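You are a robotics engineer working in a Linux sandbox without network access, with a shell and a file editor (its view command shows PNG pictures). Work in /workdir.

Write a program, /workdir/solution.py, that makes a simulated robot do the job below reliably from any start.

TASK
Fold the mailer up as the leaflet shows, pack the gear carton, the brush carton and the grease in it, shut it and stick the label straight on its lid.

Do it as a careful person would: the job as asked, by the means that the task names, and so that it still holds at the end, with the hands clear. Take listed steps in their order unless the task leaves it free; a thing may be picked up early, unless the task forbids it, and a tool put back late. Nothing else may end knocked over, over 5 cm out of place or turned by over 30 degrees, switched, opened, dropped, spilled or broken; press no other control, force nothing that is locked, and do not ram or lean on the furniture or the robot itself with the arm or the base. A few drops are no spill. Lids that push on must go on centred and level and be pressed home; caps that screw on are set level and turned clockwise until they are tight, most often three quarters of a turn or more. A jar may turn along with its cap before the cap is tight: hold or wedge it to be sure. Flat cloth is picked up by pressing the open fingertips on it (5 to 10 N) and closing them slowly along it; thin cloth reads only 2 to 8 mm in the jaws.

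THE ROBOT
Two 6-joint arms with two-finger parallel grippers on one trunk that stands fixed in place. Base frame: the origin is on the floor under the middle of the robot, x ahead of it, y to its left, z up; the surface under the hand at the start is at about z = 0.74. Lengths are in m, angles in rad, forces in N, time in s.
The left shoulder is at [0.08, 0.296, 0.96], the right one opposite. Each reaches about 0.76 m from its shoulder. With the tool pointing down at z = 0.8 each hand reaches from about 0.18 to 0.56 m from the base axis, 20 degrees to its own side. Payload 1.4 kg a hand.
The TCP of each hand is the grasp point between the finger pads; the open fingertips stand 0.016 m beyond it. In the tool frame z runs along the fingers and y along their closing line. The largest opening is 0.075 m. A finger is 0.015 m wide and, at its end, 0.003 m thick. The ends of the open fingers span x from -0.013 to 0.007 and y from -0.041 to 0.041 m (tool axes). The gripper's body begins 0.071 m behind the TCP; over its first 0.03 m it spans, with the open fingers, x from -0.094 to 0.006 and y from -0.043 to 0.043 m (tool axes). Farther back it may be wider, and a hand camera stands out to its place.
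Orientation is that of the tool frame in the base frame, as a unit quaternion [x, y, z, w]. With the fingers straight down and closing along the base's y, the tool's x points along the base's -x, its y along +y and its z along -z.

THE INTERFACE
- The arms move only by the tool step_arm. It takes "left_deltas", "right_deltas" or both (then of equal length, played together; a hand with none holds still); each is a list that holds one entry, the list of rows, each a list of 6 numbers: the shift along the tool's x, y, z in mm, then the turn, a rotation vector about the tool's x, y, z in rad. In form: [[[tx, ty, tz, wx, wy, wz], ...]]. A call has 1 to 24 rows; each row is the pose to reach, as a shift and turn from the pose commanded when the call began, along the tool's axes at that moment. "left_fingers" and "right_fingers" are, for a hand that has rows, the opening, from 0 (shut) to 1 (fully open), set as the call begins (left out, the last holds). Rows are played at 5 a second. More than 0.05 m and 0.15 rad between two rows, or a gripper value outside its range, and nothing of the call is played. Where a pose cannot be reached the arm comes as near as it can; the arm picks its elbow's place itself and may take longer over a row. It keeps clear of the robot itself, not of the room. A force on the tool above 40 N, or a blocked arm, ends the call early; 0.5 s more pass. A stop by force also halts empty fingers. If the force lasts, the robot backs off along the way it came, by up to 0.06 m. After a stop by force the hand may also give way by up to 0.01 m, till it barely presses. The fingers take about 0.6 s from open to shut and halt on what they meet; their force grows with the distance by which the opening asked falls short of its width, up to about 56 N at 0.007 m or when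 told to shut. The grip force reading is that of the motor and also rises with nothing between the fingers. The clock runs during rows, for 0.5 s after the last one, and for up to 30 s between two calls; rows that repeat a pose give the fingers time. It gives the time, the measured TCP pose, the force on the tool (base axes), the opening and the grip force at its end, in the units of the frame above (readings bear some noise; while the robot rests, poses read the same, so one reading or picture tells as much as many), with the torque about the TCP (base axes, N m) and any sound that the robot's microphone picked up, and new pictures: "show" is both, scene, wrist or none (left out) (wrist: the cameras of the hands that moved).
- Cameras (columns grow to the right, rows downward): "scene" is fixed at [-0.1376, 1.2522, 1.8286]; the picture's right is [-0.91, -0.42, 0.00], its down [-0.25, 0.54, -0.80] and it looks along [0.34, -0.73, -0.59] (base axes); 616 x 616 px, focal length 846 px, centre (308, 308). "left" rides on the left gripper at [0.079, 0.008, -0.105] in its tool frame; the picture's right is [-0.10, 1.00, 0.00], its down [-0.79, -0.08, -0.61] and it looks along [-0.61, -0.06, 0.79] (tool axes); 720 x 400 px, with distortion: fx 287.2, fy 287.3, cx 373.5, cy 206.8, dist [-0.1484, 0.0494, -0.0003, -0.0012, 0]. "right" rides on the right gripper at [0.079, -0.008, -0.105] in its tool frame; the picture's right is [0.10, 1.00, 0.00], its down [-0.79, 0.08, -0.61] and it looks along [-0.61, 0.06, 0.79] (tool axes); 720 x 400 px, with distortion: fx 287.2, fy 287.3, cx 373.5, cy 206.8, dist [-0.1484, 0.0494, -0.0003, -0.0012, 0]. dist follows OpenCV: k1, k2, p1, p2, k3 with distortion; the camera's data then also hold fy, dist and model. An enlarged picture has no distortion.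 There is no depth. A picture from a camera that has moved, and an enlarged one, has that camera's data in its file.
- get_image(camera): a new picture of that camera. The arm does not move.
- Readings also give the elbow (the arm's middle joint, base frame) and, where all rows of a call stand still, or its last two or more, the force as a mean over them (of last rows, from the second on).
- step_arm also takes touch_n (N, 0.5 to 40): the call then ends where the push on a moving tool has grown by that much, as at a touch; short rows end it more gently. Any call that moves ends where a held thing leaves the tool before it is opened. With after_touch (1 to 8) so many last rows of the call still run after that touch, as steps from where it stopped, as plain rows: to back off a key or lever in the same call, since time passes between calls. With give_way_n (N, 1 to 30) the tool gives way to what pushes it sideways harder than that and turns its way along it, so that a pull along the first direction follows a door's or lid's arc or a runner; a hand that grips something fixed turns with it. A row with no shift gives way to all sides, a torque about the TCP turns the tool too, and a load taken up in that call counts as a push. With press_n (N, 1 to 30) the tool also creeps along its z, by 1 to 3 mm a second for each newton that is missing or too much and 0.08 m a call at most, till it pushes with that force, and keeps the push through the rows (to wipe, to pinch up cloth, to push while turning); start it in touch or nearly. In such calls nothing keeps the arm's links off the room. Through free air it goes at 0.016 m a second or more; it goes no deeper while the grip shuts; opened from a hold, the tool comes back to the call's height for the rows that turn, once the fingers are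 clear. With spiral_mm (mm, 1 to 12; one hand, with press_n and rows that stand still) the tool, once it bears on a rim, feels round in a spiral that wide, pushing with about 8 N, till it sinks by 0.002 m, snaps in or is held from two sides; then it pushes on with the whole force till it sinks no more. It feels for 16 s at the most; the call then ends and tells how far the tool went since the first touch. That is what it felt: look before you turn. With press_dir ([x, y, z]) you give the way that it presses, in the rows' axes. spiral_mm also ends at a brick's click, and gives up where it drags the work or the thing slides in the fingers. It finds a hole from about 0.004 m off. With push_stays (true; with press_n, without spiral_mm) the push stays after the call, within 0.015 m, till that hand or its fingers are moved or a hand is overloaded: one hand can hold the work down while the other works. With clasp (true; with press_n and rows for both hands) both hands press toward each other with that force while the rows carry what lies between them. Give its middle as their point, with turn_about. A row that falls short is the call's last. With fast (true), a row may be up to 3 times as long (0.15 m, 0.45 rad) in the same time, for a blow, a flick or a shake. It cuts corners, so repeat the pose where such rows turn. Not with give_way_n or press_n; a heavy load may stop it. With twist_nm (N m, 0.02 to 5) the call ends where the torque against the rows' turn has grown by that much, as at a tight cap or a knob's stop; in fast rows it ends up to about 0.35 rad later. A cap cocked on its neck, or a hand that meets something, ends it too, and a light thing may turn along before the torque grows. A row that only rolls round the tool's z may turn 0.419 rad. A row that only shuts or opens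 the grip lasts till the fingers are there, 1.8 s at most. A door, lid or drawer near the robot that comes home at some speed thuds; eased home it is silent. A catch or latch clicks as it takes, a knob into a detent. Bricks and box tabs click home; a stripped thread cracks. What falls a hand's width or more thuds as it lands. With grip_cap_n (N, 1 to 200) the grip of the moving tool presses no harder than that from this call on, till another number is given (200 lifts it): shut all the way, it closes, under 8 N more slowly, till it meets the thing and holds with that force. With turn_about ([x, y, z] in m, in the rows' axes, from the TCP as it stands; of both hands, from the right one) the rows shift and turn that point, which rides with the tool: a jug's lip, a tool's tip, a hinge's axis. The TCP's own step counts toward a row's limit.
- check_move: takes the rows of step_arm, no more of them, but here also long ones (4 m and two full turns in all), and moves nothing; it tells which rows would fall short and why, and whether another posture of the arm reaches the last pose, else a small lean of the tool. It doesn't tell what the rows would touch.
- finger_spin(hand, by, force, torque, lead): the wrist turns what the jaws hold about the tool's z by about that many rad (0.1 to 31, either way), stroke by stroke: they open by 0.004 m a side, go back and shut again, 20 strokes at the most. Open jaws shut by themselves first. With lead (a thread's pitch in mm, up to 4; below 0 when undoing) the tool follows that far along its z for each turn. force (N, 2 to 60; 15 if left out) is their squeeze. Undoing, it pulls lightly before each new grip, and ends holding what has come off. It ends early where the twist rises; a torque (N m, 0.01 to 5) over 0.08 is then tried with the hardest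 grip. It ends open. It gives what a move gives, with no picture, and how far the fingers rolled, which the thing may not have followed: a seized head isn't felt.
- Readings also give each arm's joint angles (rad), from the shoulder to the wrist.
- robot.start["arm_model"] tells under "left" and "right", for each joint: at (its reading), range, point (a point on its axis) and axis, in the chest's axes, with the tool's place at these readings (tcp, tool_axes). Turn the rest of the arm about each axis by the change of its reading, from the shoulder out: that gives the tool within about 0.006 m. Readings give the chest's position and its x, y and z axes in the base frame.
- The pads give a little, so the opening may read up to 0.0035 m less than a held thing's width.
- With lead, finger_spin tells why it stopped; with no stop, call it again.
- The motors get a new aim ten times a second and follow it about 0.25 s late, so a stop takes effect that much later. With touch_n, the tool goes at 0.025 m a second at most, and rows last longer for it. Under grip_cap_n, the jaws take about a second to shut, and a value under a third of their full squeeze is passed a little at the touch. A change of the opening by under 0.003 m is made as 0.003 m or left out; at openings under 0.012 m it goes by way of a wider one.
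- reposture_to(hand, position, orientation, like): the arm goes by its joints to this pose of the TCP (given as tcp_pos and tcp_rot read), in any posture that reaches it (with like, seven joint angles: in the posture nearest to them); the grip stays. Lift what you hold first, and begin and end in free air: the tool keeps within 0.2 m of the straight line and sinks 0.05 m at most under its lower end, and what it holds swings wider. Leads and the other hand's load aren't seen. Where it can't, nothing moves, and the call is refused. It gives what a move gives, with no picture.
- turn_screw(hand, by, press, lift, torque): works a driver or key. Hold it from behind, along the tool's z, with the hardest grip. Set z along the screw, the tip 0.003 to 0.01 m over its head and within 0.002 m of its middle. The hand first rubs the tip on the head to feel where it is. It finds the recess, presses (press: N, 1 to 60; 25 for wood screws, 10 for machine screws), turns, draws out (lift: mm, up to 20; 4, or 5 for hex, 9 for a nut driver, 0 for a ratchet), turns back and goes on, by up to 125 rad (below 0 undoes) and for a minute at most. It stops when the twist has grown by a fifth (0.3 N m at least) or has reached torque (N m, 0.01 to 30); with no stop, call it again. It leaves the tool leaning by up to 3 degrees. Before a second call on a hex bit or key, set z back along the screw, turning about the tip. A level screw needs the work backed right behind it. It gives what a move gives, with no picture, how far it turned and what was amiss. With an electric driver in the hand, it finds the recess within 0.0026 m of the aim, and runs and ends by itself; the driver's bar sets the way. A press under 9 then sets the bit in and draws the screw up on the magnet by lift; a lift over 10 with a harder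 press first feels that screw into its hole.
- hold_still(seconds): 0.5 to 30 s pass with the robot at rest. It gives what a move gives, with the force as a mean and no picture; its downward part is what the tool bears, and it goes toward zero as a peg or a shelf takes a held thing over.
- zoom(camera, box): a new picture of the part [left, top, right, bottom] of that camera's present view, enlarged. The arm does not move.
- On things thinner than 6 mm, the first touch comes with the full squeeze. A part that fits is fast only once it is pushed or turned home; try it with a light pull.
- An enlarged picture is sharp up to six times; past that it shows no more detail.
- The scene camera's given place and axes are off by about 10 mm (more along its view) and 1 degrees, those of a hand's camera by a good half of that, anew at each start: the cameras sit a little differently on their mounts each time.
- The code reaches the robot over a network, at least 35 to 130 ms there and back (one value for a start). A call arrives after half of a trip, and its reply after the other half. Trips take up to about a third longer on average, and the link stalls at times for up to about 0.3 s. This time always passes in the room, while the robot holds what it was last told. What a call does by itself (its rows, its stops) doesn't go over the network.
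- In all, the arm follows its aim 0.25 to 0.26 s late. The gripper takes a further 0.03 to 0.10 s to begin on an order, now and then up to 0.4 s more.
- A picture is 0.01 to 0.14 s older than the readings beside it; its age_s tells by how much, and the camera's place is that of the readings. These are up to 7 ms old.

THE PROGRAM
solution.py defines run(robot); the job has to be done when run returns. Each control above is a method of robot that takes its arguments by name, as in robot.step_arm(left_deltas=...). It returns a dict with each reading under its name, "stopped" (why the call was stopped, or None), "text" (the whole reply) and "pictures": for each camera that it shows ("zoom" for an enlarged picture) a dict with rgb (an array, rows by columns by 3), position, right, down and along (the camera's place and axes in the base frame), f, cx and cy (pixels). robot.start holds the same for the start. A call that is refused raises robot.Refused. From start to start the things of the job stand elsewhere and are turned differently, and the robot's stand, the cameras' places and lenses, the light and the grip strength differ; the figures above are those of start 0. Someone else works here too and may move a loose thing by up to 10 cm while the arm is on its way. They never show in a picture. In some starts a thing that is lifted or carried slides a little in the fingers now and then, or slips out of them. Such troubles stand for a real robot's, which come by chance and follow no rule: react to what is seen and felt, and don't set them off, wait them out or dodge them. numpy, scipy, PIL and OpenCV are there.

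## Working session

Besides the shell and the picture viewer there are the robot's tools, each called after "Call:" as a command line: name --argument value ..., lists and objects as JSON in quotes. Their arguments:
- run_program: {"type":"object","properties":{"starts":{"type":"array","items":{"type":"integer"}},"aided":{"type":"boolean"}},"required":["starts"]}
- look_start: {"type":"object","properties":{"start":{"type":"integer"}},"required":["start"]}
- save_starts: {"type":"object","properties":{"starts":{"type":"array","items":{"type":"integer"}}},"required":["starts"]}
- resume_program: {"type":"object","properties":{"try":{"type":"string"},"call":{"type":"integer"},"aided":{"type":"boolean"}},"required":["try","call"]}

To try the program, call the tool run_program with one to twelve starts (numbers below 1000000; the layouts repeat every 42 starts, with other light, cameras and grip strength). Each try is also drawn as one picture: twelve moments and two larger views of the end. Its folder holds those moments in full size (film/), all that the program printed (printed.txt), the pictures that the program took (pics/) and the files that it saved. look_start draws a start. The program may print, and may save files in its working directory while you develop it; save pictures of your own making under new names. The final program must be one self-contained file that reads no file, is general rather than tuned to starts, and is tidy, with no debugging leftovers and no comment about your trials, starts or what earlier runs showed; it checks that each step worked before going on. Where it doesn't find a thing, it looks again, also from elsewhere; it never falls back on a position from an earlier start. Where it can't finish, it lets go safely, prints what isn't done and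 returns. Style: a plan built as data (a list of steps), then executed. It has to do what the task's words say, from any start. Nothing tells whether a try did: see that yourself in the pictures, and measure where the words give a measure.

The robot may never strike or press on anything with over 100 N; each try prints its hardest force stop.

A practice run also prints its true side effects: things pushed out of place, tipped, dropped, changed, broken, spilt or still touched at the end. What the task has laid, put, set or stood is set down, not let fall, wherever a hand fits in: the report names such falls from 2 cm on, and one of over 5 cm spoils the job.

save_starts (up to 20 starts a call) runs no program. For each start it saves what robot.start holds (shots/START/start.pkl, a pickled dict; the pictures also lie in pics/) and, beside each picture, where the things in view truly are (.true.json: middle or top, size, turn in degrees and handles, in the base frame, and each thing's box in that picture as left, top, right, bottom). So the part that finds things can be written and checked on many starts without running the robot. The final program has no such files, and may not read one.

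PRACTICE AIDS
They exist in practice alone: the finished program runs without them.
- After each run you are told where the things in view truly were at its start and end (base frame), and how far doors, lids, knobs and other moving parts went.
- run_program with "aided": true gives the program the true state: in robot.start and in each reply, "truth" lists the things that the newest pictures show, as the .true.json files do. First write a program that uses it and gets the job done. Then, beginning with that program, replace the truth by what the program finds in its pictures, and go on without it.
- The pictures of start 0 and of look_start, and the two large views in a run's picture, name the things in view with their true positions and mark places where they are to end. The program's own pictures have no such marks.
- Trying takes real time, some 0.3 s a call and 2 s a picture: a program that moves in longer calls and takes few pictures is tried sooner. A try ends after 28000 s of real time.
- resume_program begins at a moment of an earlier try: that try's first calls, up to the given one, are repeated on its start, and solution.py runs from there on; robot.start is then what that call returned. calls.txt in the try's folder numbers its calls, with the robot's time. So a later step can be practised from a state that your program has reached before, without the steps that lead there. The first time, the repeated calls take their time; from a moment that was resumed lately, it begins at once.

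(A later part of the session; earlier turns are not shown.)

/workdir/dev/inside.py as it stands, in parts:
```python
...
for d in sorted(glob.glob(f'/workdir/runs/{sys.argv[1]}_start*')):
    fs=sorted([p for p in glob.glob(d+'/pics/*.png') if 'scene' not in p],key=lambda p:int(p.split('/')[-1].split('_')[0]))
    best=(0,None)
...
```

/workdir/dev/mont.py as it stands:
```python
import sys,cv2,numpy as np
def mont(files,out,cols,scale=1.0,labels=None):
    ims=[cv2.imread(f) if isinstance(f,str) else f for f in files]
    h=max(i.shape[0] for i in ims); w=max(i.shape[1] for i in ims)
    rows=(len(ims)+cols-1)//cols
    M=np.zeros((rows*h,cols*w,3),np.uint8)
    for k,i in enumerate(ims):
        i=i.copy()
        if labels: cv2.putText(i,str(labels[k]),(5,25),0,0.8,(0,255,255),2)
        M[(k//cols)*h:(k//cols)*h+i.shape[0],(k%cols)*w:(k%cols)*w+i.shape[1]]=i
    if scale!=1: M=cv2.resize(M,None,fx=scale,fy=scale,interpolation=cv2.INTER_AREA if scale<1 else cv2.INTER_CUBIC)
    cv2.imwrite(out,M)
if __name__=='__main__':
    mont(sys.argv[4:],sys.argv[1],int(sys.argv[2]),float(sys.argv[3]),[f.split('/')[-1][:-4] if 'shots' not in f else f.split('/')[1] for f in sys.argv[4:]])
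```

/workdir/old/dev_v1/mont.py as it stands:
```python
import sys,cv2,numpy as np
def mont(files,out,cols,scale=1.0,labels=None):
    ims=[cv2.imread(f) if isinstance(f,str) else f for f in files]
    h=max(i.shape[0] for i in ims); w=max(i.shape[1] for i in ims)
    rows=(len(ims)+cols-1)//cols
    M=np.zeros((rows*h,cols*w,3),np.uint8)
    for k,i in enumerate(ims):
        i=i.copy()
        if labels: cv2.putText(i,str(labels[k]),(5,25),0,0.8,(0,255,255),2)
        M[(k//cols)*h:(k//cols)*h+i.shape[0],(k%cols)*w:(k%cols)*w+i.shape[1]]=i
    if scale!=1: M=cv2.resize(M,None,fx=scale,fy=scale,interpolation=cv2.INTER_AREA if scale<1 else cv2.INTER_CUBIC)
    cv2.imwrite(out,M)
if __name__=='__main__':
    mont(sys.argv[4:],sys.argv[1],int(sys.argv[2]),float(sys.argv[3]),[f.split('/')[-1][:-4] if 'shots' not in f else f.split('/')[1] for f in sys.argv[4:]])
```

Call:
run_program --starts '[129,131,135,136,138,140,143,149,156,158,159,160]'

```text
start 129: the program ran to its end; ended at 1474 s after 696 calls; force stops 0; side effects: none; picture: runs/095_start129/film.png
truly, at the start (base frame, m): mailer middle [0.406, -0.04, 0.741], turned 87.0 degrees; gear carton middle [0.536, 0.182, 0.75], turned -96.0 degrees; mailer inside top [0.402, -0.04, 0.743], turned 87.0 degrees; brush carton middle [0.283, 0.215, 0.749], turned -91.0 degrees; grease middle [0.363, 0.317, 0.75], turned -102.0 degrees; label middle [0.446, -0.388, 0.815], turned -53.0 degrees; mailer right inner wall middle [0.417, 0.146, 0.741], turned to 0.0 degrees (shut 90.0, open 0.0); mailer right wall top middle [0.415, 0.115, 0.741], turned to 0.0 degrees (shut 90.0, open 0.0); mailer right back ear middle [0.329, 0.08, 0.741], turned to 0.0 degrees (shut 90.0, open 0.0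); mailer right outer wall middle [0.413, 0.082, 0.741], turned to -0.0 degrees (shut 90.0, open 0.0); mailer left back ear middle [0.315, -0.15, 0.741], turned to 0.0 degrees (shut 90.0, open 0.0); mailer left lid wing middle [0.23, -0.133, 0.741], turned to 0.0 degrees (shut 90.0, open 0.0); mailer back wall middle [0.321, -0.035, 0.741], turned to -0.0 degrees (shut 90.0, open 0.0); mailer right lid wing middle [0.242, 0.073, 0.741], turned to 0.0 degrees (shut 90.0, open 0.0); mailer left outer wall middle [0.399, -0.162, 0.741], turned to -0.0 degrees (shut 90.0, open 0.0); mailer lid middle [0.237, -0.03, 0.741], turned to -0.0 degrees (shut 90.0, open 0.0)
truly, at the end (base frame, m): mailer middle [0.44, -0.06, 0.741], turned -58.0 degrees; label middle [0.449, -0.078, 0.799], turned -58.0 degrees
truly, parts that move: mailer right inner wall turns from 90 (shut) to 0 (open) degrees: 0 at the start, 0 to 103.5 on the way, 97.7 at the end; mailer right wall top turns from 90 (shut) to 0 (open) degrees: 0 at the start, -0.2 to 98.9 on the way, 81.5 at the end; mailer right back ear turns from 90 (shut) to 0 (open) degrees: 0 at the start, -29.8 to 153.9 on the way, 89.5 at the end; mailer right outer wall turns from 90 (shut) to 0 (open) degrees: -0 at the start, -0 to 90.5 on the way, 89.6 at the end; mailer left back ear turns from 90 (shut) to 0 (open) degrees: 0 at the start, -29.8 to 157.9 on the way, 89.5 at the end; mailer left lid wing turns from 90 (shut) to 0 (open) degrees: 0 at the start, 0 to 159.2 on the way, 90.6 at the end; mailer back wall turns from 90 (shut) to 0 (open) degrees: -0 at the start, -0 to 149.1 on the way, 91 at the end; mailer right lid wing turns from 90 (shut) to 0 (open) degrees: 0 at the start, 0 to 161.1 on the way, 90.6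 at the end

start 131: the program ran to its end; ended at 1522 s after 729 calls; force stops 0; side effects: none; picture: runs/095_start131/film.png
truly, at the start (base frame, m): mailer middle [0.382, 0.046, 0.741], turned -105.0 degrees; gear carton middle [0.514, 0.321, 0.75], turned -114.0 degrees; mailer inside top [0.386, 0.045, 0.743], turned -105.0 degrees; brush carton middle [0.27, 0.199, 0.749], turned -119.0 degrees; grease middle [0.575, 0.216, 0.75], turned 85.0 degrees; label middle [0.358, -0.338, 0.815], turned -75.0 degrees; mailer right front ear middle [0.27, -0.042, 0.741], turned to -0.0 degrees (shut 90.0, open 0.0); mailer right outer wall middle [0.349, -0.072, 0.741], turned to -0.0 degrees (shut 90.0, open 0.0); mailer right wall top middle [0.341, -0.103, 0.741], turned to 0.0 degrees (shut 90.0, open 0.0); mailer right inner wall middle [0.332, -0.134, 0.741], turned to 0.0 degrees (shut 90.0, open 0.0); mailer front wall middle [0.3, 0.068, 0.741], turned to 0.0 degrees (shut 90.0, open 0.0); mailer right back ear middle [0.432, -0.087, 0.741], turned to 0.0 degrees (shut 90.0, open 0.0); mailer back wall middle [0.464, 0.023, 0.741], turned to -0.0 degrees (shut 90.0, open 0.0); mailer left front ear middle [0.331, 0.179, 0.741], turned to -0.0 degrees (shut 90.0, open 0.0); mailer right lid wing middle [0.519, -0.099, 0.741], turned to 0.0 degrees (shut 90.0, open 0.0); mailer left outer wall middle [0.415, 0.164, 0.741], turned to -0.0 degrees (shut 90.0, open 0.0)
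truly, at the end (base frame, m): mailer middle [0.401, -0.016, 0.741], turned -55.0 degrees; label middle [0.41, -0.035, 0.799], turned -54.0 degrees; label feeder middle [0.4, -0.326, 0.777], turned -75.0 degrees
truly, parts that move: mailer right front ear turns from 90 (shut) to 0 (open) degrees: -0 at the start, -14.1 to 159.3 on the way, 89.5 at the end; mailer right outer wall turns from 90 (shut) to 0 (open) degrees: -0 at the start, -0 to 90.4 on the way, 89.6 at the end; mailer right wall top turns from 90 (shut) to 0 (open) degrees: 0 at the start, 0 to 99.4 on the way, 81.9 at the end; mailer right inner wall turns from 90 (shut) to 0 (open) degrees: 0 at the start, 0 to 105.9 on the way, 97.3 at the end; mailer front wall turns from 90 (shut) to 0 (open) degrees: 0 at the start, 0 to 141.6 on the way, 89.4 at the end; mailer right back ear turns from 90 (shut) to 0 (open) degrees: 0 at the start, -29.7 to 153.3 on the way, 89.5 at the end; mailer back wall turns from 90 (shut) to 0 (open) degrees: -0 at the start, -0 to 149.1 on the way, 91 at the end; mailer left front ear turns from 90 (shut) to 0 (open) degrees: -0 at the start, -14.1 to 163.1 on the way, 89.5 at the end
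Setback at 'lift the front wall': the left hand has no proper grip

start 135: the program ran to its end; ended at 1478 s after 701 calls; force stops 0; side effects: none; picture: runs/095_start135/film.png
truly, at the start (base frame, m): mailer middle [0.49, 0.01, 0.741], turned 11.0 degrees; gear carton middle [0.45, 0.402, 0.75], turned -156.0 degrees; mailer inside top [0.49, 0.013, 0.743], turned 11.0 degrees; brush carton middle [0.66, 0.168, 0.749], turned 99.0 degrees; grease middle [0.64, 0.275, 0.75], turned -152.0 degrees; label middle [0.589, -0.29, 0.815], turned -121.0 degrees; mailer left lid wing middle [0.356, 0.157, 0.741], turned to 0.0 degrees (shut 90.0, open 0.0); mailer lid middle [0.458, 0.176, 0.741], turned to -0.0 degrees (shut 90.0, open 0.0); mailer left back ear middle [0.361, 0.07, 0.741], turned to 0.0 degrees (shut 90.0, open 0.0); mailer tuck flap middle [0.442, 0.254, 0.741], turned to -0.0 degrees (shut 90.0, open 0.0); mailer back wall middle [0.474, 0.094, 0.741], turned to -0.0 degrees (shut 90.0, open 0.0); mailer left outer wall middle [0.37, -0.014, 0.741], turned to -0.0 degrees (shut 90.0, open 0.0); mailer left wall top middle [0.338, -0.02, 0.741], turned to -0.0 degrees (shut 90.0, open 0.0); mailer right lid wing middle [0.559, 0.197, 0.741], turned to 0.0 degrees (shut 90.0, open 0.0); mailer left inner wall middle [0.307, -0.027, 0.741], turned to -0.0 degrees (shut 90.0, open 0.0); mailer right back ear middle [0.587, 0.114, 0.741], turned to 0.0 degrees (shut 90.0, open 0.0)
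truly, at the end (base frame, m): mailer middle [0.405, -0.113, 0.741], turned -65.0 degrees; label middle [0.413, -0.128, 0.799], turned -65.0 degrees; mailer right front ear middle [0.414, -0.208, 0.769], turned to 89.5 degrees (shut 90.0, open 0.0); mailer right wall top middle [0.443, -0.195, 0.8], turned to 80.3 degrees (shut 90.0, open 0.0); mailer right outer wall middle [0.445, -0.198, 0.771], turned to 89.6 degrees (shut 90.0, open 0.0); mailer right inner wall middle [0.442, -0.191, 0.772], turned to 98.9 degrees (shut 90.0, open 0.0); mailer right lid wing middle [0.44, -0.186, 0.776], turned to 93.4 degrees (shut 90.0, open 0.0); mailer front wall middle [0.354, -0.137, 0.77], turned to 89.4 degrees (shut 90.0, open 0.0); mailer tuck flap middle [0.357, -0.136, 0.769], turned to 88.1 degrees (shut 90.0, open 0.0)
truly, parts that move: mailer left lid wing turns from 90 (shut) to 0 (open) degrees: 0 at the start, 0 to 158.3 on the way, 91.8 at the end; mailer lid turns from 90 (shut) to 0 (open) degrees: -0 at the start, -0.2 to 91.5 on the way, 91.4 at the end; mailer left back ear turns from 90 (shut) to 0 (open) degrees: 0 at the start, -32.2 to 157.4 on the way, 89.5 at the end; mailer tuck flap turns from 90 (shut) to 0 (open) degrees: -0 at the start, -0.1 to 133.1 on the way, 88.1 at the end; mailer back wall turns from 90 (shut) to 0 (open) degrees: -0 at the start, -0.1 to 149.7 on the way, 91 at the end; mailer left outer wall turns from 90 (shut) to 0 (open) degrees: -0 at the start, -0 to 90.5 on the way, 89.6 at the end; mailer left wall top turns from 90 (shut) to 0 (open) degrees: -0 at the start, -0 to 98.6 on the way, 81.6 at the end; mailer right lid wing turns from 90 (shut) to 0 (open) degrees: 0 at the start, -0.1 to 161 on the way, 93.4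 at the end

start 136: the program ran to its end; ended at 1578 s after 760 calls; force stops 0; side effects: none; picture: runs/095_start136/film.png
truly, at the start (base frame, m): mailer middle [0.421, 0.023, 0.741], turned -83.0 degrees; gear carton middle [0.543, 0.34, 0.75], turned 31.0 degrees; mailer inside top [0.425, 0.023, 0.743], turned -83.0 degrees; brush carton middle [0.395, 0.428, 0.749], turned 164.0 degrees; grease middle [0.582, 0.444, 0.75], turned -130.0 degrees; label middle [0.605, -0.299, 0.815], turned -108.0 degrees; mailer front wall middle [0.337, 0.012, 0.741], turned to 0.0 degrees (shut 90.0, open 0.0); mailer right front ear middle [0.352, -0.102, 0.741], turned to -0.0 degrees (shut 90.0, open 0.0); mailer left front ear middle [0.323, 0.126, 0.741], turned to -0.0 degrees (shut 90.0, open 0.0); mailer right outer wall middle [0.437, -0.099, 0.741], turned to -0.0 degrees (shut 90.0, open 0.0); mailer right wall top middle [0.441, -0.131, 0.741], turned to 0.0 degrees (shut 90.0, open 0.0); mailer left outer wall middle [0.406, 0.144, 0.741], turned to -0.0 degrees (shut 90.0, open 0.0); mailer right inner wall middle [0.445, -0.163, 0.741], turned to 0.0 degrees (shut 90.0, open 0.0); mailer left wall top middle [0.402, 0.176, 0.741], turned to 0.0 degrees (shut 90.0, open 0.0); mailer back wall middle [0.506, 0.033, 0.741], turned to -0.0 degrees (shut 90.0, open 0.0); mailer right back ear middle [0.519, -0.081, 0.741], turned to 0.0 degrees (shut 90.0, open 0.0)
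truly, at the end (base frame, m): mailer middle [0.433, -0.081, 0.741], turned -70.0 degrees; label middle [0.439, -0.102, 0.799], turned -69.0 degrees
truly, parts that move: mailer front wall turns from 90 (shut) to 0 (open) degrees: 0 at the start, 0 to 142.2 on the way, 89.4 at the end; mailer right front ear turns from 90 (shut) to 0 (open) degrees: -0 at the start, -16.1 to 159.9 on the way, 89.5 at the end; mailer left front ear turns from 90 (shut) to 0 (open) degrees: -0 at the start, -16.1 to 163.3 on the way, 89.6 at the end; mailer right outer wall turns from 90 (shut) to 0 (open) degrees: -0 at the start, -0.1 to 90.5 on the way, 89.6 at the end; mailer right wall top turns from 90 (shut) to 0 (open) degrees: 0 at the start, -0.5 to 98.4 on the way, 81.1 at the end; mailer left outer wall turns from 90 (shut) to 0 (open) degrees: -0 at the start, -0 to 90.5 on the way, 89.6 at the end; mailer right inner wall turns from 90 (shut) to 0 (open) degrees: 0 at the start, 0 to 108.2 on the way, 98.1 at the end; mailer left wall top turns from 90 (shut) to 0 (open) degrees: 0 at the start, 0 to 98.8 on the way, 80.9 at the end
Setback at 'pack the three items': stopped in row 7 (left hand): the held thing left the tool; the commanded pose is now the measured one
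Setback at 'pack the three items': the left hand finds no free way

start 138: the program ran to its end; ended at 1431 s after 711 calls; force stops 0; side effects: none; picture: runs/095_start138/film.png
truly, at the start (base frame, m): mailer middle [0.395, 0.023, 0.741], turned -72.0 degrees; gear carton middle [0.568, 0.323, 0.75], turned 46.0 degrees; mailer inside top [0.399, 0.024, 0.743], turned -72.0 degrees; brush carton middle [0.341, 0.334, 0.749], turned 81.0 degrees; grease middle [0.418, 0.253, 0.75], turned -78.0 degrees; label middle [0.464, -0.299, 0.815], turned -105.0 degrees; mailer left inner wall middle [0.338, 0.201, 0.741], turned to 0.0 degrees (shut 90.0, open 0.0); mailer left wall top middle [0.348, 0.17, 0.741], turned to 0.0 degrees (shut 90.0, open 0.0); mailer left outer wall middle [0.358, 0.14, 0.741], turned to -0.0 degrees (shut 90.0, open 0.0); mailer left front ear middle [0.28, 0.107, 0.741], turned to -0.0 degrees (shut 90.0, open 0.0); mailer left back ear middle [0.44, 0.158, 0.741], turned to 0.0 degrees (shut 90.0, open 0.0); mailer left lid wing middle [0.526, 0.173, 0.741], turned to 0.0 degrees (shut 90.0, open 0.0); label feeder middle [0.505, -0.31, 0.777], turned -105.0 degrees; mailer front wall middle [0.314, -0.003, 0.741], turned to 0.0 degrees (shut 90.0, open 0.0); mailer back wall middle [0.476, 0.049, 0.741], turned to -0.0 degrees (shut 90.0, open 0.0); mailer lid middle [0.556, 0.074, 0.741], turned to -0.0 degrees (shut 90.0, open 0.0)
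truly, at the end (base frame, m): mailer middle [0.435, -0.018, 0.741], turned -59.0 degrees; label middle [0.447, -0.039, 0.799], turned -60.0 degrees
truly, parts that move: mailer left inner wall turns from 90 (shut) to 0 (open) degrees: 0 at the start, 0 to 110.2 on the way, 98.3 at the end; mailer left wall top turns from 90 (shut) to 0 (open) degrees: 0 at the start, 0 to 98.6 on the way, 80.9 at the end; mailer left outer wall turns from 90 (shut) to 0 (open) degrees: -0 at the start, -0 to 90.5 on the way, 89.6 at the end; mailer left front ear turns from 90 (shut) to 0 (open) degrees: -0 at the start, -17.8 to 162.4 on the way, 89.5 at the end; mailer left back ear turns from 90 (shut) to 0 (open) degrees: 0 at the start, -30.1 to 157.2 on the way, 89.5 at the end; mailer left lid wing turns from 90 (shut) to 0 (open) degrees: 0 at the start, 0 to 157.8 on the way, 91.8 at the end; mailer front wall turns from 90 (shut) to 0 (open) degrees: 0 at the start, 0 to 142.8 on the way, 89.4 at the end; mailer back wall turns from 90 (shut) to 0 (open) degrees: -0 at the start, -0.1 to 149.2 on the way, 91 at the end

start 140: the program ran to its end; ended at 1626 s after 773 calls; force stops 0; side effects: none; picture: runs/095_start140/film.png
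truly, at the start (base frame, m): mailer middle [0.253, 0.006, 0.741], turned -103.0 degrees; gear carton middle [0.428, 0.155, 0.75], turned 86.0 degrees; mailer inside top [0.257, 0.005, 0.743], turned -103.0 degrees; brush carton middle [0.233, 0.306, 0.749], turned -23.0 degrees; grease middle [0.502, 0.162, 0.75], turned -151.0 degrees; label middle [0.438, -0.331, 0.815], turned -61.0 degrees; mailer left inner wall middle [0.296, 0.187, 0.741], turned to 0.0 degrees (shut 90.0, open 0.0); mailer left wall top middle [0.289, 0.156, 0.741], turned to 0.0 degrees (shut 90.0, open 0.0); mailer back wall middle [0.337, -0.014, 0.741], turned to -0.0 degrees (shut 90.0, open 0.0); mailer right outer wall middle [0.225, -0.113, 0.741], turned to -0.0 degrees (shut 90.0, open 0.0); mailer right back ear middle [0.309, -0.125, 0.741], turned to 0.0 degrees (shut 90.0, open 0.0); mailer left outer wall middle [0.281, 0.125, 0.741], turned to -0.0 degrees (shut 90.0, open 0.0); mailer right wall top middle [0.217, -0.145, 0.741], turned to 0.0 degrees (shut 90.0, open 0.0); mailer front wall middle [0.17, 0.025, 0.741], turned to 0.0 degrees (shut 90.0, open 0.0); mailer right front ear middle [0.145, -0.086, 0.741], turned to -0.0 degrees (shut 90.0, open 0.0); mailer left back ear middle [0.362, 0.098, 0.741], turned to 0.0 degrees (shut 90.0, open 0.0)
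truly, at the end (base frame, m): mailer middle [0.448, -0.021, 0.741], turned -61.0 degrees; label middle [0.456, -0.042, 0.799], turned -61.0 degrees
truly, parts that move: mailer left inner wall turns from 90 (shut) to 0 (open) degrees: 0 at the start, -0.1 to 109.8 on the way, 98.4 at the end; mailer left wall top turns from 90 (shut) to 0 (open) degrees: 0 at the start, 0 to 99.1 on the way, 80.8 at the end; mailer back wall turns from 90 (shut) to 0 (open) degrees: -0 at the start, -0.1 to 149.3 on the way, 91 at the end; mailer right outer wall turns from 90 (shut) to 0 (open) degrees: -0 at the start, -0.1 to 90.4 on the way, 89.6 at the end; mailer right back ear turns from 90 (shut) to 0 (open) degrees: 0 at the start, -30.5 to 153.6 on the way, 89.5 at the end; mailer left outer wall turns from 90 (shut) to 0 (open) degrees: -0 at the start, -0 to 90.4 on the way, 89.6 at the end; mailer right wall top turns from 90 (shut) to 0 (open) degrees: 0 at the start, -0.3 to 99.1 on the way, 80.4 at the end; mailer front wall turns from 90 (shut) to 0 (open) degrees: 0 at the start, 0 to 140.1 on the way, 89.4 at the end

start 143: the program ran to its end; ended at 1567 s after 724 calls; force stops 0; side effects: none; picture: runs/095_start143/film.png
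truly, at the start (base frame, m): mailer middle [0.442, 0.028, 0.741], turned -74.0 degrees; gear carton middle [0.509, 0.412, 0.75], turned 71.0 degrees; mailer inside top [0.446, 0.029, 0.743], turned -74.0 degrees; brush carton middle [0.349, 0.335, 0.749], turned 49.0 degrees; grease middle [0.524, 0.264, 0.75], turned -25.0 degrees; label middle [0.458, -0.265, 0.815], turned -78.0 degrees; mailer left inner wall middle [0.391, 0.208, 0.741], turned to 0.0 degrees (shut 90.0, open 0.0); mailer front wall middle [0.36, 0.005, 0.741], turned to 0.0 degrees (shut 90.0, open 0.0); mailer left wall top middle [0.399, 0.177, 0.741], turned to 0.0 degrees (shut 90.0, open 0.0); mailer right front ear middle [0.392, -0.105, 0.741], turned to -0.0 degrees (shut 90.0, open 0.0); mailer left outer wall middle [0.408, 0.146, 0.741], turned to -0.0 degrees (shut 90.0, open 0.0); mailer left front ear middle [0.329, 0.116, 0.741], turned to -0.0 degrees (shut 90.0, open 0.0); mailer left back ear middle [0.491, 0.162, 0.741], turned to 0.0 degrees (shut 90.0, open 0.0); mailer right outer wall middle [0.476, -0.09, 0.741], turned to -0.0 degrees (shut 90.0, open 0.0); mailer right wall top middle [0.484, -0.121, 0.741], turned to 0.0 degrees (shut 90.0, open 0.0); mailer right inner wall middle [0.493, -0.151, 0.741], turned to 0.0 degrees (shut 90.0, open 0.0)
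truly, at the end (base frame, m): mailer middle [0.405, 0.035, 0.741], turned -49.0 degrees; label middle [0.417, 0.019, 0.799], turned -49.0 degrees
truly, parts that move: mailer left inner wall turns from 90 (shut) to 0 (open) degrees: 0 at the start, 0 to 109.9 on the way, 98.6 at the end; mailer front wall turns from 90 (shut) to 0 (open) degrees: 0 at the start, 0 to 141.7 on the way, 89.4 at the end; mailer left wall top turns from 90 (shut) to 0 (open) degrees: 0 at the start, -0.3 to 99.3 on the way, 80.6 at the end; mailer right front ear turns from 90 (shut) to 0 (open) degrees: -0 at the start, -14.3 to 161.2 on the way, 89.5 at the end; mailer left outer wall turns from 90 (shut) to 0 (open) degrees: -0 at the start, -0.1 to 90.5 on the way, 89.6 at the end; mailer left front ear turns from 90 (shut) to 0 (open) degrees: -0 at the start, -14.3 to 163.1 on the way, 89.5 at the end; mailer left back ear turns from 90 (shut) to 0 (open) degrees: 0 at the start, -30.6 to 158.1 on the way, 89.5 at the end; mailer right outer wall turns from 90 (shut) to 0 (open) degrees: -0 at the start, -0 to 90.4 on the way, 89.6 at the end

start 149: the program ran to its end; ended at 1496 s after 721 calls; force stops 0; side effects: none; picture: runs/095_start149/film.png
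truly, at the start (base frame, m): mailer middle [0.274, -0.091, 0.741], turned -120.0 degrees; gear carton middle [0.512, 0.034, 0.75], turned -52.0 degrees; mailer inside top [0.277, -0.093, 0.743], turned -120.0 degrees; brush carton middle [0.277, 0.166, 0.749], turned -5.0 degrees; grease middle [0.404, 0.214, 0.75], turned -5.0 degrees; label middle [0.334, -0.416, 0.815], turned -112.0 degrees; mailer left front ear middle [0.258, 0.05, 0.741], turned to -0.0 degrees (shut 90.0, open 0.0); mailer left wall top middle [0.351, 0.043, 0.741], turned to 0.0 degrees (shut 90.0, open 0.0); mailer left inner wall middle [0.367, 0.07, 0.741], turned to 0.0 degrees (shut 90.0, open 0.0); mailer right back ear middle [0.289, -0.233, 0.741], turned to 0.0 degrees (shut 90.0, open 0.0); mailer left outer wall middle [0.335, 0.015, 0.741], turned to -0.0 degrees (shut 90.0, open 0.0); mailer right outer wall middle [0.212, -0.198, 0.741], turned to -0.0 degrees (shut 90.0, open 0.0); mailer back wall middle [0.348, -0.134, 0.741], turned to -0.0 degrees (shut 90.0, open 0.0); mailer right wall top middle [0.196, -0.226, 0.741], turned to 0.0 degrees (shut 90.0, open 0.0); mailer right lid wing middle [0.369, -0.266, 0.741], turned to 0.0 degrees (shut 90.0, open 0.0); mailer right inner wall middle [0.18, -0.253, 0.741], turned to 0.0 degrees (shut 90.0, open 0.0)
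truly, at the end (base frame, m): mailer middle [0.408, -0.071, 0.741], turned -63.0 degrees; label middle [0.416, -0.094, 0.799], turned -64.0 degrees; label feeder middle [0.374, -0.432, 0.777], turned -112.0 degrees
truly, parts that move: mailer left front ear turns from 90 (shut) to 0 (open) degrees: -0 at the start, -12 to 160 on the way, 89.5 at the end; mailer left wall top turns from 90 (shut) to 0 (open) degrees: 0 at the start, -0.2 to 98.3 on the way, 80.8 at the end; mailer left inner wall turns from 90 (shut) to 0 (open) degrees: 0 at the start, 0 to 109.4 on the way, 98.4 at the end; mailer right back ear turns from 90 (shut) to 0 (open) degrees: 0 at the start, -30.1 to 153.9 on the way, 89.5 at the end; mailer left outer wall turns from 90 (shut) to 0 (open) degrees: -0 at the start, -0.1 to 90.5 on the way, 89.6 at the end; mailer right outer wall turns from 90 (shut) to 0 (open) degrees: -0 at the start, -0 to 90.4 on the way, 89.6 at the end; mailer back wall turns from 90 (shut) to 0 (open) degrees: -0 at the start, -0.1 to 149.2 on the way, 91.1 at the end; mailer right wall top turns from 90 (shut) to 0 (open) degrees: 0 at the start, 0 to 99.2 on the way, 80.8 at the end

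start 156: the program ran to its end; ended at 1476 s after 706 calls; force stops 0; side effects: none; picture: runs/095_start156/film.png
truly, at the start (base frame, m): mailer middle [0.397, 0.012, 0.741], turned -124.0 degrees; gear carton middle [0.632, 0.115, 0.75], turned -93.0 degrees; mailer inside top [0.4, 0.01, 0.743], turned -124.0 degrees; brush carton middle [0.588, 0.209, 0.749], turned 88.0 degrees; grease middle [0.322, 0.271, 0.75], turned -54.0 degrees; label middle [0.536, -0.451, 0.815], turned -107.0 degrees; mailer left front ear middle [0.391, 0.155, 0.741], turned to -0.0 degrees (shut 90.0, open 0.0); mailer right inner wall middle [0.292, -0.142, 0.741], turned to 0.0 degrees (shut 90.0, open 0.0); mailer right wall top middle [0.31, -0.116, 0.741], turned to 0.0 degrees (shut 90.0, open 0.0); mailer right outer wall middle [0.328, -0.089, 0.741], turned to -0.0 degrees (shut 90.0, open 0.0); mailer front wall middle [0.326, 0.06, 0.741], turned to 0.0 degrees (shut 90.0, open 0.0); mailer left outer wall middle [0.465, 0.114, 0.741], turned to -0.0 degrees (shut 90.0, open 0.0); mailer left wall top middle [0.483, 0.14, 0.741], turned to 0.0 degrees (shut 90.0, open 0.0); mailer right back ear middle [0.402, -0.13, 0.741], turned to 0.0 degrees (shut 90.0, open 0.0); mailer right front ear middle [0.263, -0.036, 0.741], turned to -0.0 degrees (shut 90.0, open 0.0); mailer left inner wall middle [0.501, 0.167, 0.741], turned to 0.0 degrees (shut 90.0, open 0.0)
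truly, at the end (base frame, m): gear carton middle [0.426, -0.167, 0.753], turned -155.0 degrees; label middle [0.419, -0.145, 0.799], turned -66.0 degrees; label feeder middle [0.577, -0.464, 0.777], turned -107.0 degrees; mailer right front ear middle [0.421, -0.219, 0.769], turned to 89.5 degrees (shut 90.0, open 0.0); mailer right wall top middle [0.45, -0.206, 0.8], turned to 80.7 degrees (shut 90.0, open 0.0); mailer right outer wall middle [0.451, -0.209, 0.771], turned to 89.6 degrees (shut 90.0, open 0.0); mailer right inner wall middle [0.448, -0.203, 0.772], turned to 98.5 degrees (shut 90.0, open 0.0); mailer right lid wing middle [0.447, -0.198, 0.776], turned to 92.0 degrees (shut 90.0, open 0.0); mailer front wall middle [0.361, -0.148, 0.77], turned to 89.4 degrees (shut 90.0, open 0.0); mailer tuck flap middle [0.363, -0.147, 0.769], turned to 88.2 degrees (shut 90.0, open 0.0)
truly, parts that move: mailer left front ear turns from 90 (shut) to 0 (open) degrees: -0 at the start, -18.7 to 162.5 on the way, 89.5 at the end; mailer right inner wall turns from 90 (shut) to 0 (open) degrees: 0 at the start, 0 to 110.7 on the way, 98.5 at the end; mailer right wall top turns from 90 (shut) to 0 (open) degrees: 0 at the start, 0 to 99.2 on the way, 80.7 at the end; mailer right outer wall turns from 90 (shut) to 0 (open) degrees: -0 at the start, -0 to 90.4 on the way, 89.6 at the end; mailer front wall turns from 90 (shut) to 0 (open) degrees: 0 at the start, -0.1 to 143.1 on the way, 89.4 at the end; mailer left outer wall turns from 90 (shut) to 0 (open) degrees: -0 at the start, -0 to 90.5 on the way, 89.6 at the end; mailer left wall top turns from 90 (shut) to 0 (open) degrees: 0 at the start, -0.3 to 99.1 on the way, 81 at the end; mailer right back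 ear turns from 90 (shut) to 0 (open) degrees: 0 at the start, -30.3 to 155.3 on the way, 89.5 at the end
Setback at 'pack the three items': the left hand finds no free way
Setback at 'pack the three items': the left hand has no proper grip

start 158: the program ran to its end; ended at 1500 s after 713 calls; force stops 0; side effects: none; picture: runs/095_start158/film.png
truly, at the start (base frame, m): mailer middle [0.297, -0.017, 0.741], turned -108.0 degrees; gear carton middle [0.521, 0.202, 0.75], turned -24.0 degrees; mailer inside top [0.301, -0.019, 0.743], turned -108.0 degrees; brush carton middle [0.219, 0.205, 0.749], turned -11.0 degrees; grease middle [0.485, 0.126, 0.75], turned -119.0 degrees; label middle [0.379, -0.375, 0.815], turned -88.0 degrees; mailer right outer wall middle [0.259, -0.134, 0.741], turned to -0.0 degrees (shut 90.0, open 0.0); mailer right back ear middle [0.342, -0.153, 0.741], turned to 0.0 degrees (shut 90.0, open 0.0); mailer right wall top middle [0.25, -0.165, 0.741], turned to 0.0 degrees (shut 90.0, open 0.0); mailer right inner wall middle [0.24, -0.195, 0.741], turned to 0.0 degrees (shut 90.0, open 0.0); mailer right front ear middle [0.182, -0.101, 0.741], turned to -0.0 degrees (shut 90.0, open 0.0); mailer back wall middle [0.379, -0.044, 0.741], turned to -0.0 degrees (shut 90.0, open 0.0); mailer right lid wing middle [0.427, -0.168, 0.741], turned to 0.0 degrees (shut 90.0, open 0.0); mailer front wall middle [0.216, 0.009, 0.741], turned to 0.0 degrees (shut 90.0, open 0.0); mailer lid middle [0.458, -0.07, 0.741], turned to -0.0 degrees (shut 90.0, open 0.0); label feeder middle [0.422, -0.373, 0.777], turned -88.0 degrees
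truly, at the end (base frame, m): mailer middle [0.414, -0.077, 0.741], turned -65.0 degrees; label middle [0.419, -0.096, 0.799], turned -65.0 degrees; label feeder middle [0.422, -0.373, 0.777], turned -88.0 degrees
truly, parts that move: mailer right outer wall turns from 90 (shut) to 0 (open) degrees: -0 at the start, -0 to 90.4 on the way, 89.6 at the end; mailer right back ear turns from 90 (shut) to 0 (open) degrees: 0 at the start, -16.2 to 155.1 on the way, 89.5 at the end; mailer right wall top turns from 90 (shut) to 0 (open) degrees: 0 at the start, -0.3 to 99.4 on the way, 81.5 at the end; mailer right inner wall turns from 90 (shut) to 0 (open) degrees: 0 at the start, 0 to 99.7 on the way, 97.7 at the end; mailer right front ear turns from 90 (shut) to 0 (open) degrees: -0 at the start, -14.5 to 163 on the way, 89.5 at the end; mailer back wall turns from 90 (shut) to 0 (open) degrees: -0 at the start, -0.1 to 149 on the way, 91 at the end; mailer right lid wing turns from 90 (shut) to 0 (open) degrees: 0 at the start, -0.4 to 157.9 on the way, 89 at the end; mailer front wall turns from 90 (shut) to 0 (open) degrees: 0 at the start, 0 to 141.8 on the way, 89.4 at the end

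start 159: the program ran to its end; ended at 1425 s after 673 calls; force stops 0; side effects: none; picture: runs/095_start159/film.png
truly, at the start (base frame, m): mailer middle [0.39, -0.058, 0.741], turned -87.0 degrees; gear carton middle [0.404, 0.246, 0.75], turned 99.0 degrees; mailer inside top [0.394, -0.058, 0.743], turned -87.0 degrees; brush carton middle [0.519, 0.142, 0.749], turned 171.0 degrees; grease middle [0.608, 0.259, 0.75], turned 99.0 degrees; label middle [0.564, -0.284, 0.815], turned -111.0 degrees; mailer front wall middle [0.305, -0.063, 0.741], turned to 0.0 degrees (shut 90.0, open 0.0); mailer right front ear middle [0.312, -0.177, 0.741], turned to -0.0 degrees (shut 90.0, open 0.0); mailer right outer wall middle [0.396, -0.181, 0.741], turned to -0.0 degrees (shut 90.0, open 0.0); mailer left front ear middle [0.301, 0.052, 0.741], turned to -0.0 degrees (shut 90.0, open 0.0); mailer right wall top middle [0.398, -0.213, 0.741], turned to 0.0 degrees (shut 90.0, open 0.0); mailer back wall middle [0.476, -0.054, 0.741], turned to -0.0 degrees (shut 90.0, open 0.0); mailer left outer wall middle [0.384, 0.064, 0.741], turned to -0.0 degrees (shut 90.0, open 0.0); mailer right inner wall middle [0.399, -0.245, 0.741], turned to 0.0 degrees (shut 90.0, open 0.0); mailer right back ear middle [0.48, -0.169, 0.741], turned to 0.0 degrees (shut 90.0, open 0.0); mailer left wall top middle [0.383, 0.096, 0.741], turned to 0.0 degrees (shut 90.0, open 0.0)
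truly, at the end (base frame, m): mailer middle [0.406, -0.119, 0.741], turned -68.0 degrees; label middle [0.406, -0.146, 0.798], turned -69.0 degrees; mailer right front ear middle [0.41, -0.215, 0.769], turned to 89.5 degrees (shut 90.0, open 0.0); mailer right wall top middle [0.439, -0.203, 0.8], turned to 80.7 degrees (shut 90.0, open 0.0); mailer right outer wall middle [0.441, -0.206, 0.771], turned to 89.6 degrees (shut 90.0, open 0.0); mailer right inner wall middle [0.438, -0.2, 0.772], turned to 98.5 degrees (shut 90.0, open 0.0); mailer right lid wing middle [0.436, -0.194, 0.776], turned to 92.4 degrees (shut 90.0, open 0.0); mailer front wall middle [0.353, -0.141, 0.77], turned to 89.3 degrees (shut 90.0, open 0.0); mailer tuck flap middle [0.356, -0.139, 0.769], turned to 88.3 degrees (shut 90.0, open 0.0)
truly, parts that move: mailer front wall turns from 90 (shut) to 0 (open) degrees: 0 at the start, -0.1 to 141.5 on the way, 89.3 at the end; mailer right front ear turns from 90 (shut) to 0 (open) degrees: -0 at the start, -14 to 162.4 on the way, 89.5 at the end; mailer right outer wall turns from 90 (shut) to 0 (open) degrees: -0 at the start, -0 to 90.4 on the way, 89.6 at the end; mailer left front ear turns from 90 (shut) to 0 (open) degrees: -0 at the start, -14 to 163.9 on the way, 89.5 at the end; mailer right wall top turns from 90 (shut) to 0 (open) degrees: 0 at the start, 0 to 98.9 on the way, 80.7 at the end; mailer back wall turns from 90 (shut) to 0 (open) degrees: -0 at the start, -0.1 to 148.8 on the way, 91.1 at the end; mailer left outer wall turns from 90 (shut) to 0 (open) degrees: -0 at the start, -0 to 90.5 on the way, 89.6 at the end; mailer right inner wall turns from 90 (shut) to 0 (open) degrees: 0 at the start, 0 to 107.8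 on the way, 98.5 at the end

start 160: the program ran to its end; ended at 1416 s after 656 calls; force stops 0; side effects: none; picture: runs/095_start160/film.png
truly, at the start (base frame, m): mailer middle [0.476, 0.188, 0.741], turned -99.0 degrees; gear carton middle [0.607, 0.356, 0.75], turned -106.0 degrees; mailer inside top [0.48, 0.187, 0.743], turned -99.0 degrees; brush carton middle [0.387, 0.409, 0.749], turned -141.0 degrees; grease middle [0.37, 0.496, 0.75], turned -36.0 degrees; label middle [0.574, -0.235, 0.815], turned -86.0 degrees; mailer right front ear middle [0.374, 0.088, 0.741], turned to -0.0 degrees (shut 90.0, open 0.0); mailer right inner wall middle [0.446, 0.004, 0.741], turned to 0.0 degrees (shut 90.0, open 0.0); mailer right wall top middle [0.451, 0.035, 0.741], turned to 0.0 degrees (shut 90.0, open 0.0); mailer right outer wall middle [0.456, 0.067, 0.741], turned to -0.0 degrees (shut 90.0, open 0.0); mailer front wall middle [0.392, 0.202, 0.741], turned to 0.0 degrees (shut 90.0, open 0.0); mailer right back ear middle [0.54, 0.061, 0.741], turned to 0.0 degrees (shut 90.0, open 0.0); mailer back wall middle [0.56, 0.174, 0.741], turned to -0.0 degrees (shut 90.0, open 0.0); mailer left front ear middle [0.411, 0.315, 0.741], turned to -0.0 degrees (shut 90.0, open 0.0); mailer right lid wing middle [0.627, 0.059, 0.741], turned to 0.0 degrees (shut 90.0, open 0.0); mailer left inner wall middle [0.506, 0.372, 0.741], turned to 0.0 degrees (shut 90.0, open 0.0)
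truly, at the end (base frame, m): mailer middle [0.413, -0.114, 0.741], turned -64.0 degrees; label middle [0.417, -0.136, 0.799], turned -64.0 degrees
truly, parts that move: mailer right front ear turns from 90 (shut) to 0 (open) degrees: -0 at the start, -10.8 to 161.3 on the way, 89.5 at the end; mailer right inner wall turns from 90 (shut) to 0 (open) degrees: 0 at the start, 0 to 99.4 on the way, 97.4 at the end; mailer right wall top turns from 90 (shut) to 0 (open) degrees: 0 at the start, -0.3 to 99.5 on the way, 81.8 at the end; mailer right outer wall turns from 90 (shut) to 0 (open) degrees: -0 at the start, -0.1 to 90.4 on the way, 89.6 at the end; mailer front wall turns from 90 (shut) to 0 (open) degrees: 0 at the start, -0.2 to 140 on the way, 89.4 at the end; mailer right back ear turns from 90 (shut) to 0 (open) degrees: 0 at the start, -30.3 to 155 on the way, 89.5 at the end; mailer back wall turns from 90 (shut) to 0 (open) degrees: -0 at the start, -0.1 to 149.2 on the way, 91.1 at the end; mailer left front ear turns from 90 (shut) to 0 (open) degrees: -0 at the start, -10.8 to 160.7 on the way, 89.6 at the end
```

```bash
cd /workdir; for d in runs/095_*; do echo "$d: $(cat $d/printed.txt | tr '\n' '|' | cut -c1-400)"; done; sed -i "s/if 'scene' not in p\]/if 'scene' not in p]/" dev/inside.py; python3 dev/inside.py 095
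```

```text
runs/095_start129: 
runs/095_start131: Setback at 'lift the front wall': the left hand has no proper grip|
runs/095_start135: 
runs/095_start136: Setback at 'pack the three items': stopped in row 7 (left hand): the held thing left the tool; the commanded pose is now the measured one|Setback at 'pack the three items': the left hand finds no free way|
runs/095_start138: 
runs/095_start140: 
runs/095_start143: 
runs/095_start149: 
runs/095_start156: Setback at 'pack the three items': the left hand finds no free way|Setback at 'pack the three items': the left hand has no proper grip|
runs/095_start158: 
runs/095_start159: 
runs/095_start160: 
```

View /tmp/inside.png

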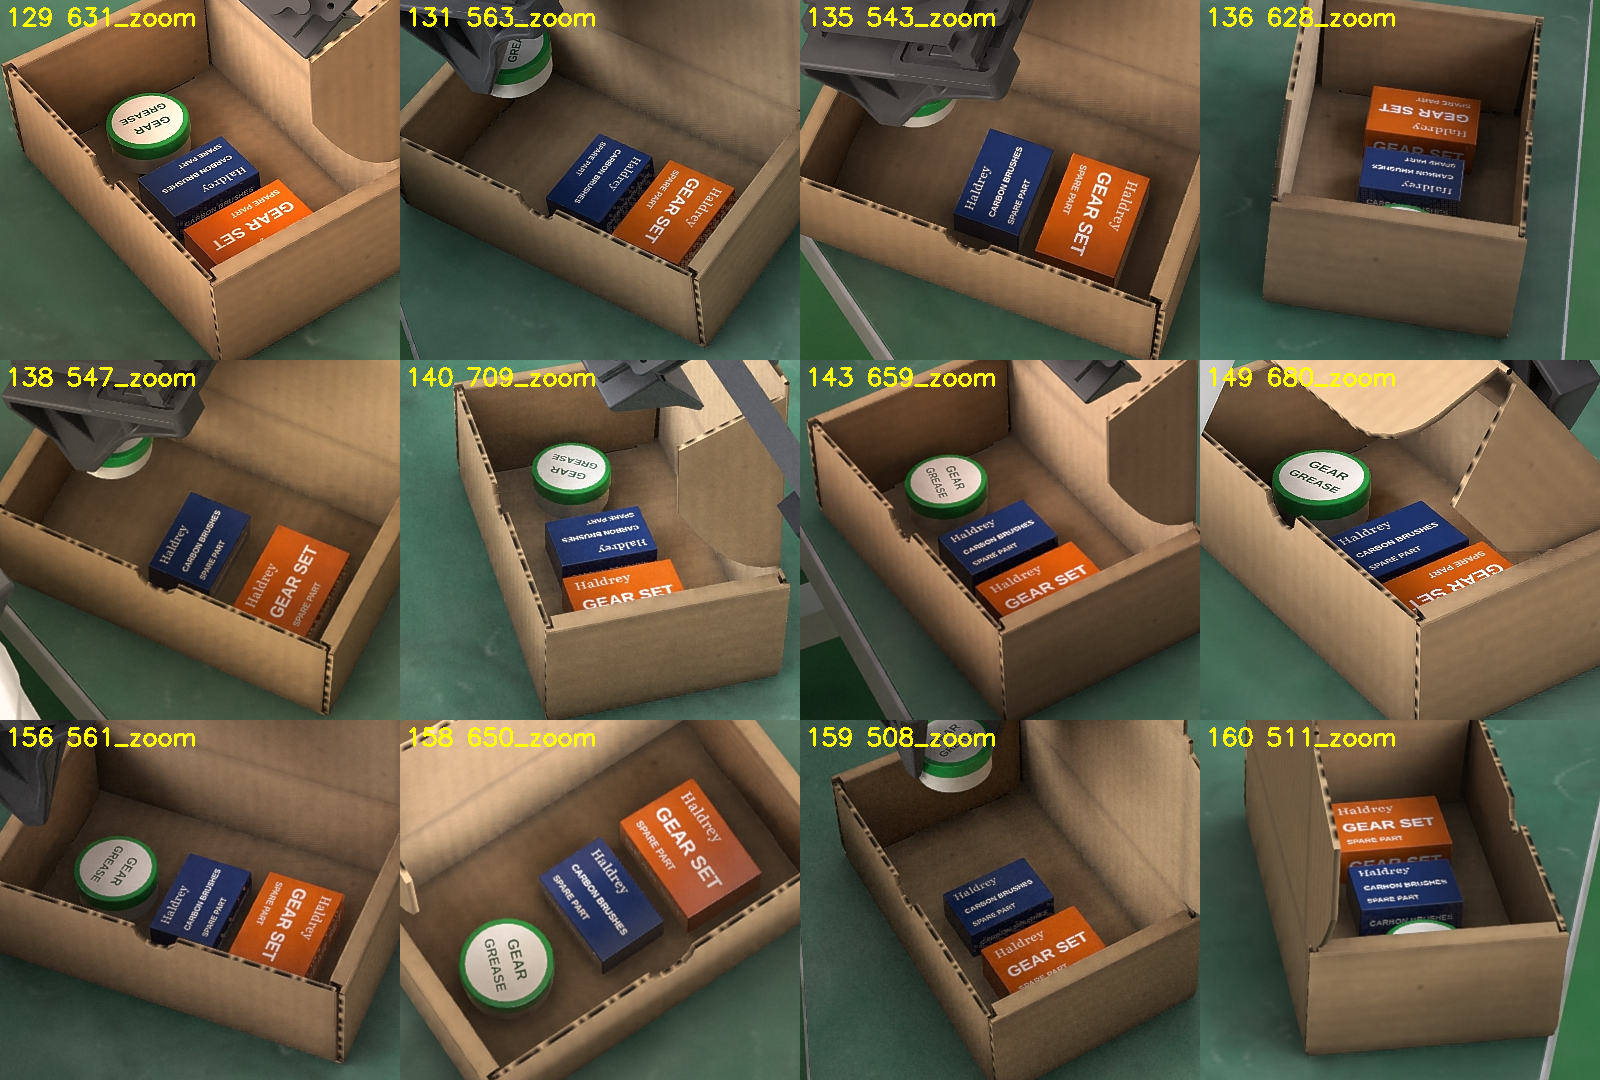

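View /tmp/ends.png

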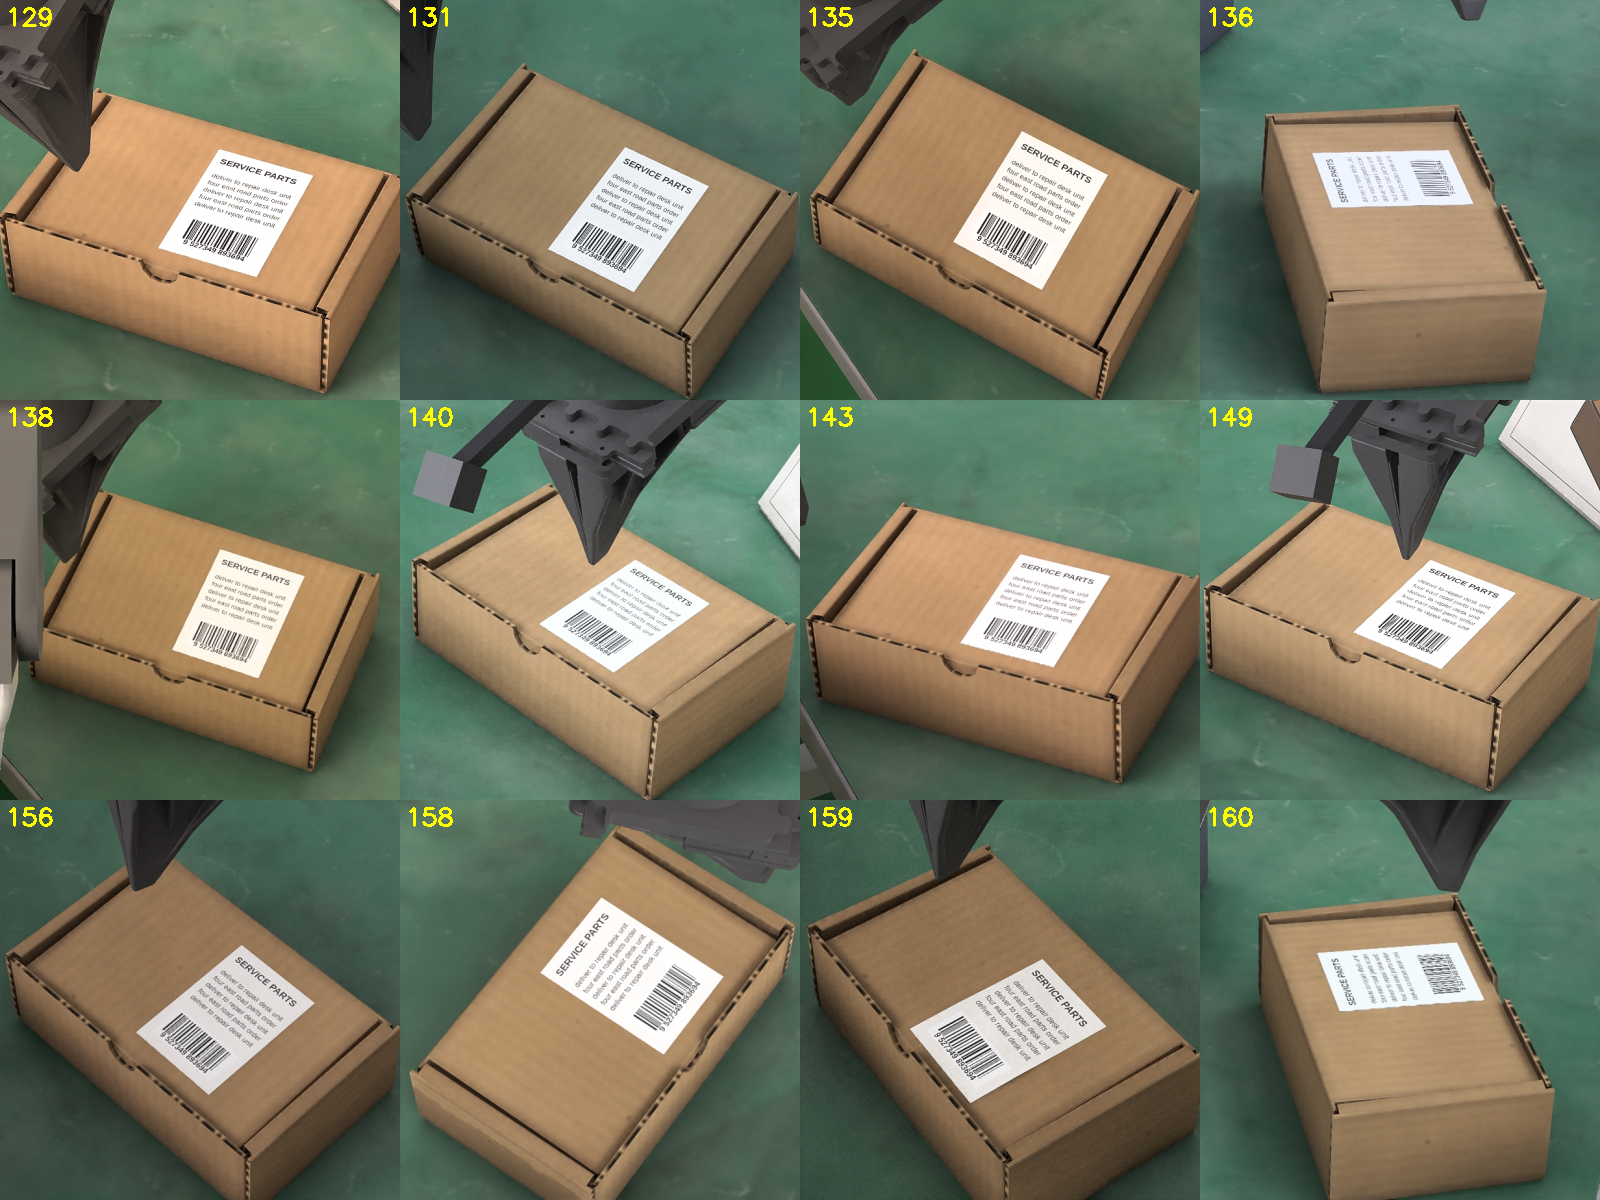

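```bash
cd /workdir/runs; nxt(){ ls 095_start$1/pics | grep 'left.png' | awk -F_ -v n=$2 '$1>n' | head -1; }; L=""; for a in "131 563" "135 543" "138 547" "159 508"; do set -- $a; L="$L 095_start$1/pics/$(nxt $1 $2)"; done; Z=$(ls 095_start159/pics | grep zoom.png | tail -1); R=$(ls 095_start159/pics | grep right.png | tail -1); python3 ../dev/mont.py /tmp/a.png 3 0.75 $L 095_start159/pics/$Z 095_start159/pics/$R; ls 095_start136/pics | grep png | awk -F_ '$1>500 && $1<630' | tr '\n' ' '; echo; ls 095_start156/pics | grep png | awk -F_ '$1>470 && $1<562' | tr '\n' ' '
```

```text
508_left.png 515_left.png 516_zoom.png 524_left.png 528_left.png 539_left.png 540_zoom.png 544_left.png 545_zoom.png 546_scene.png 554_right.png 555_zoom.png 556_left.png 563_left.png 571_left.png 572_zoom.png 581_left.png 585_left.png 593_left.png 594_zoom.png 602_left.png 604_left.png 605_zoom.png 614_right.png 615_zoom.png 616_left.png 620_right.png 621_zoom.png 622_left.png 627_left.png 628_zoom.png 
471_left.png 475_left.png 485_left.png 486_zoom.png 488_left.png 491_left.png 503_left.png 504_zoom.png 512_right.png 513_zoom.png 514_left.png 521_left.png 531_left.png 532_zoom.png 539_left.png 543_left.png 550_left.png 551_zoom.png 558_left.png 560_left.png 561_zoom.png 
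```

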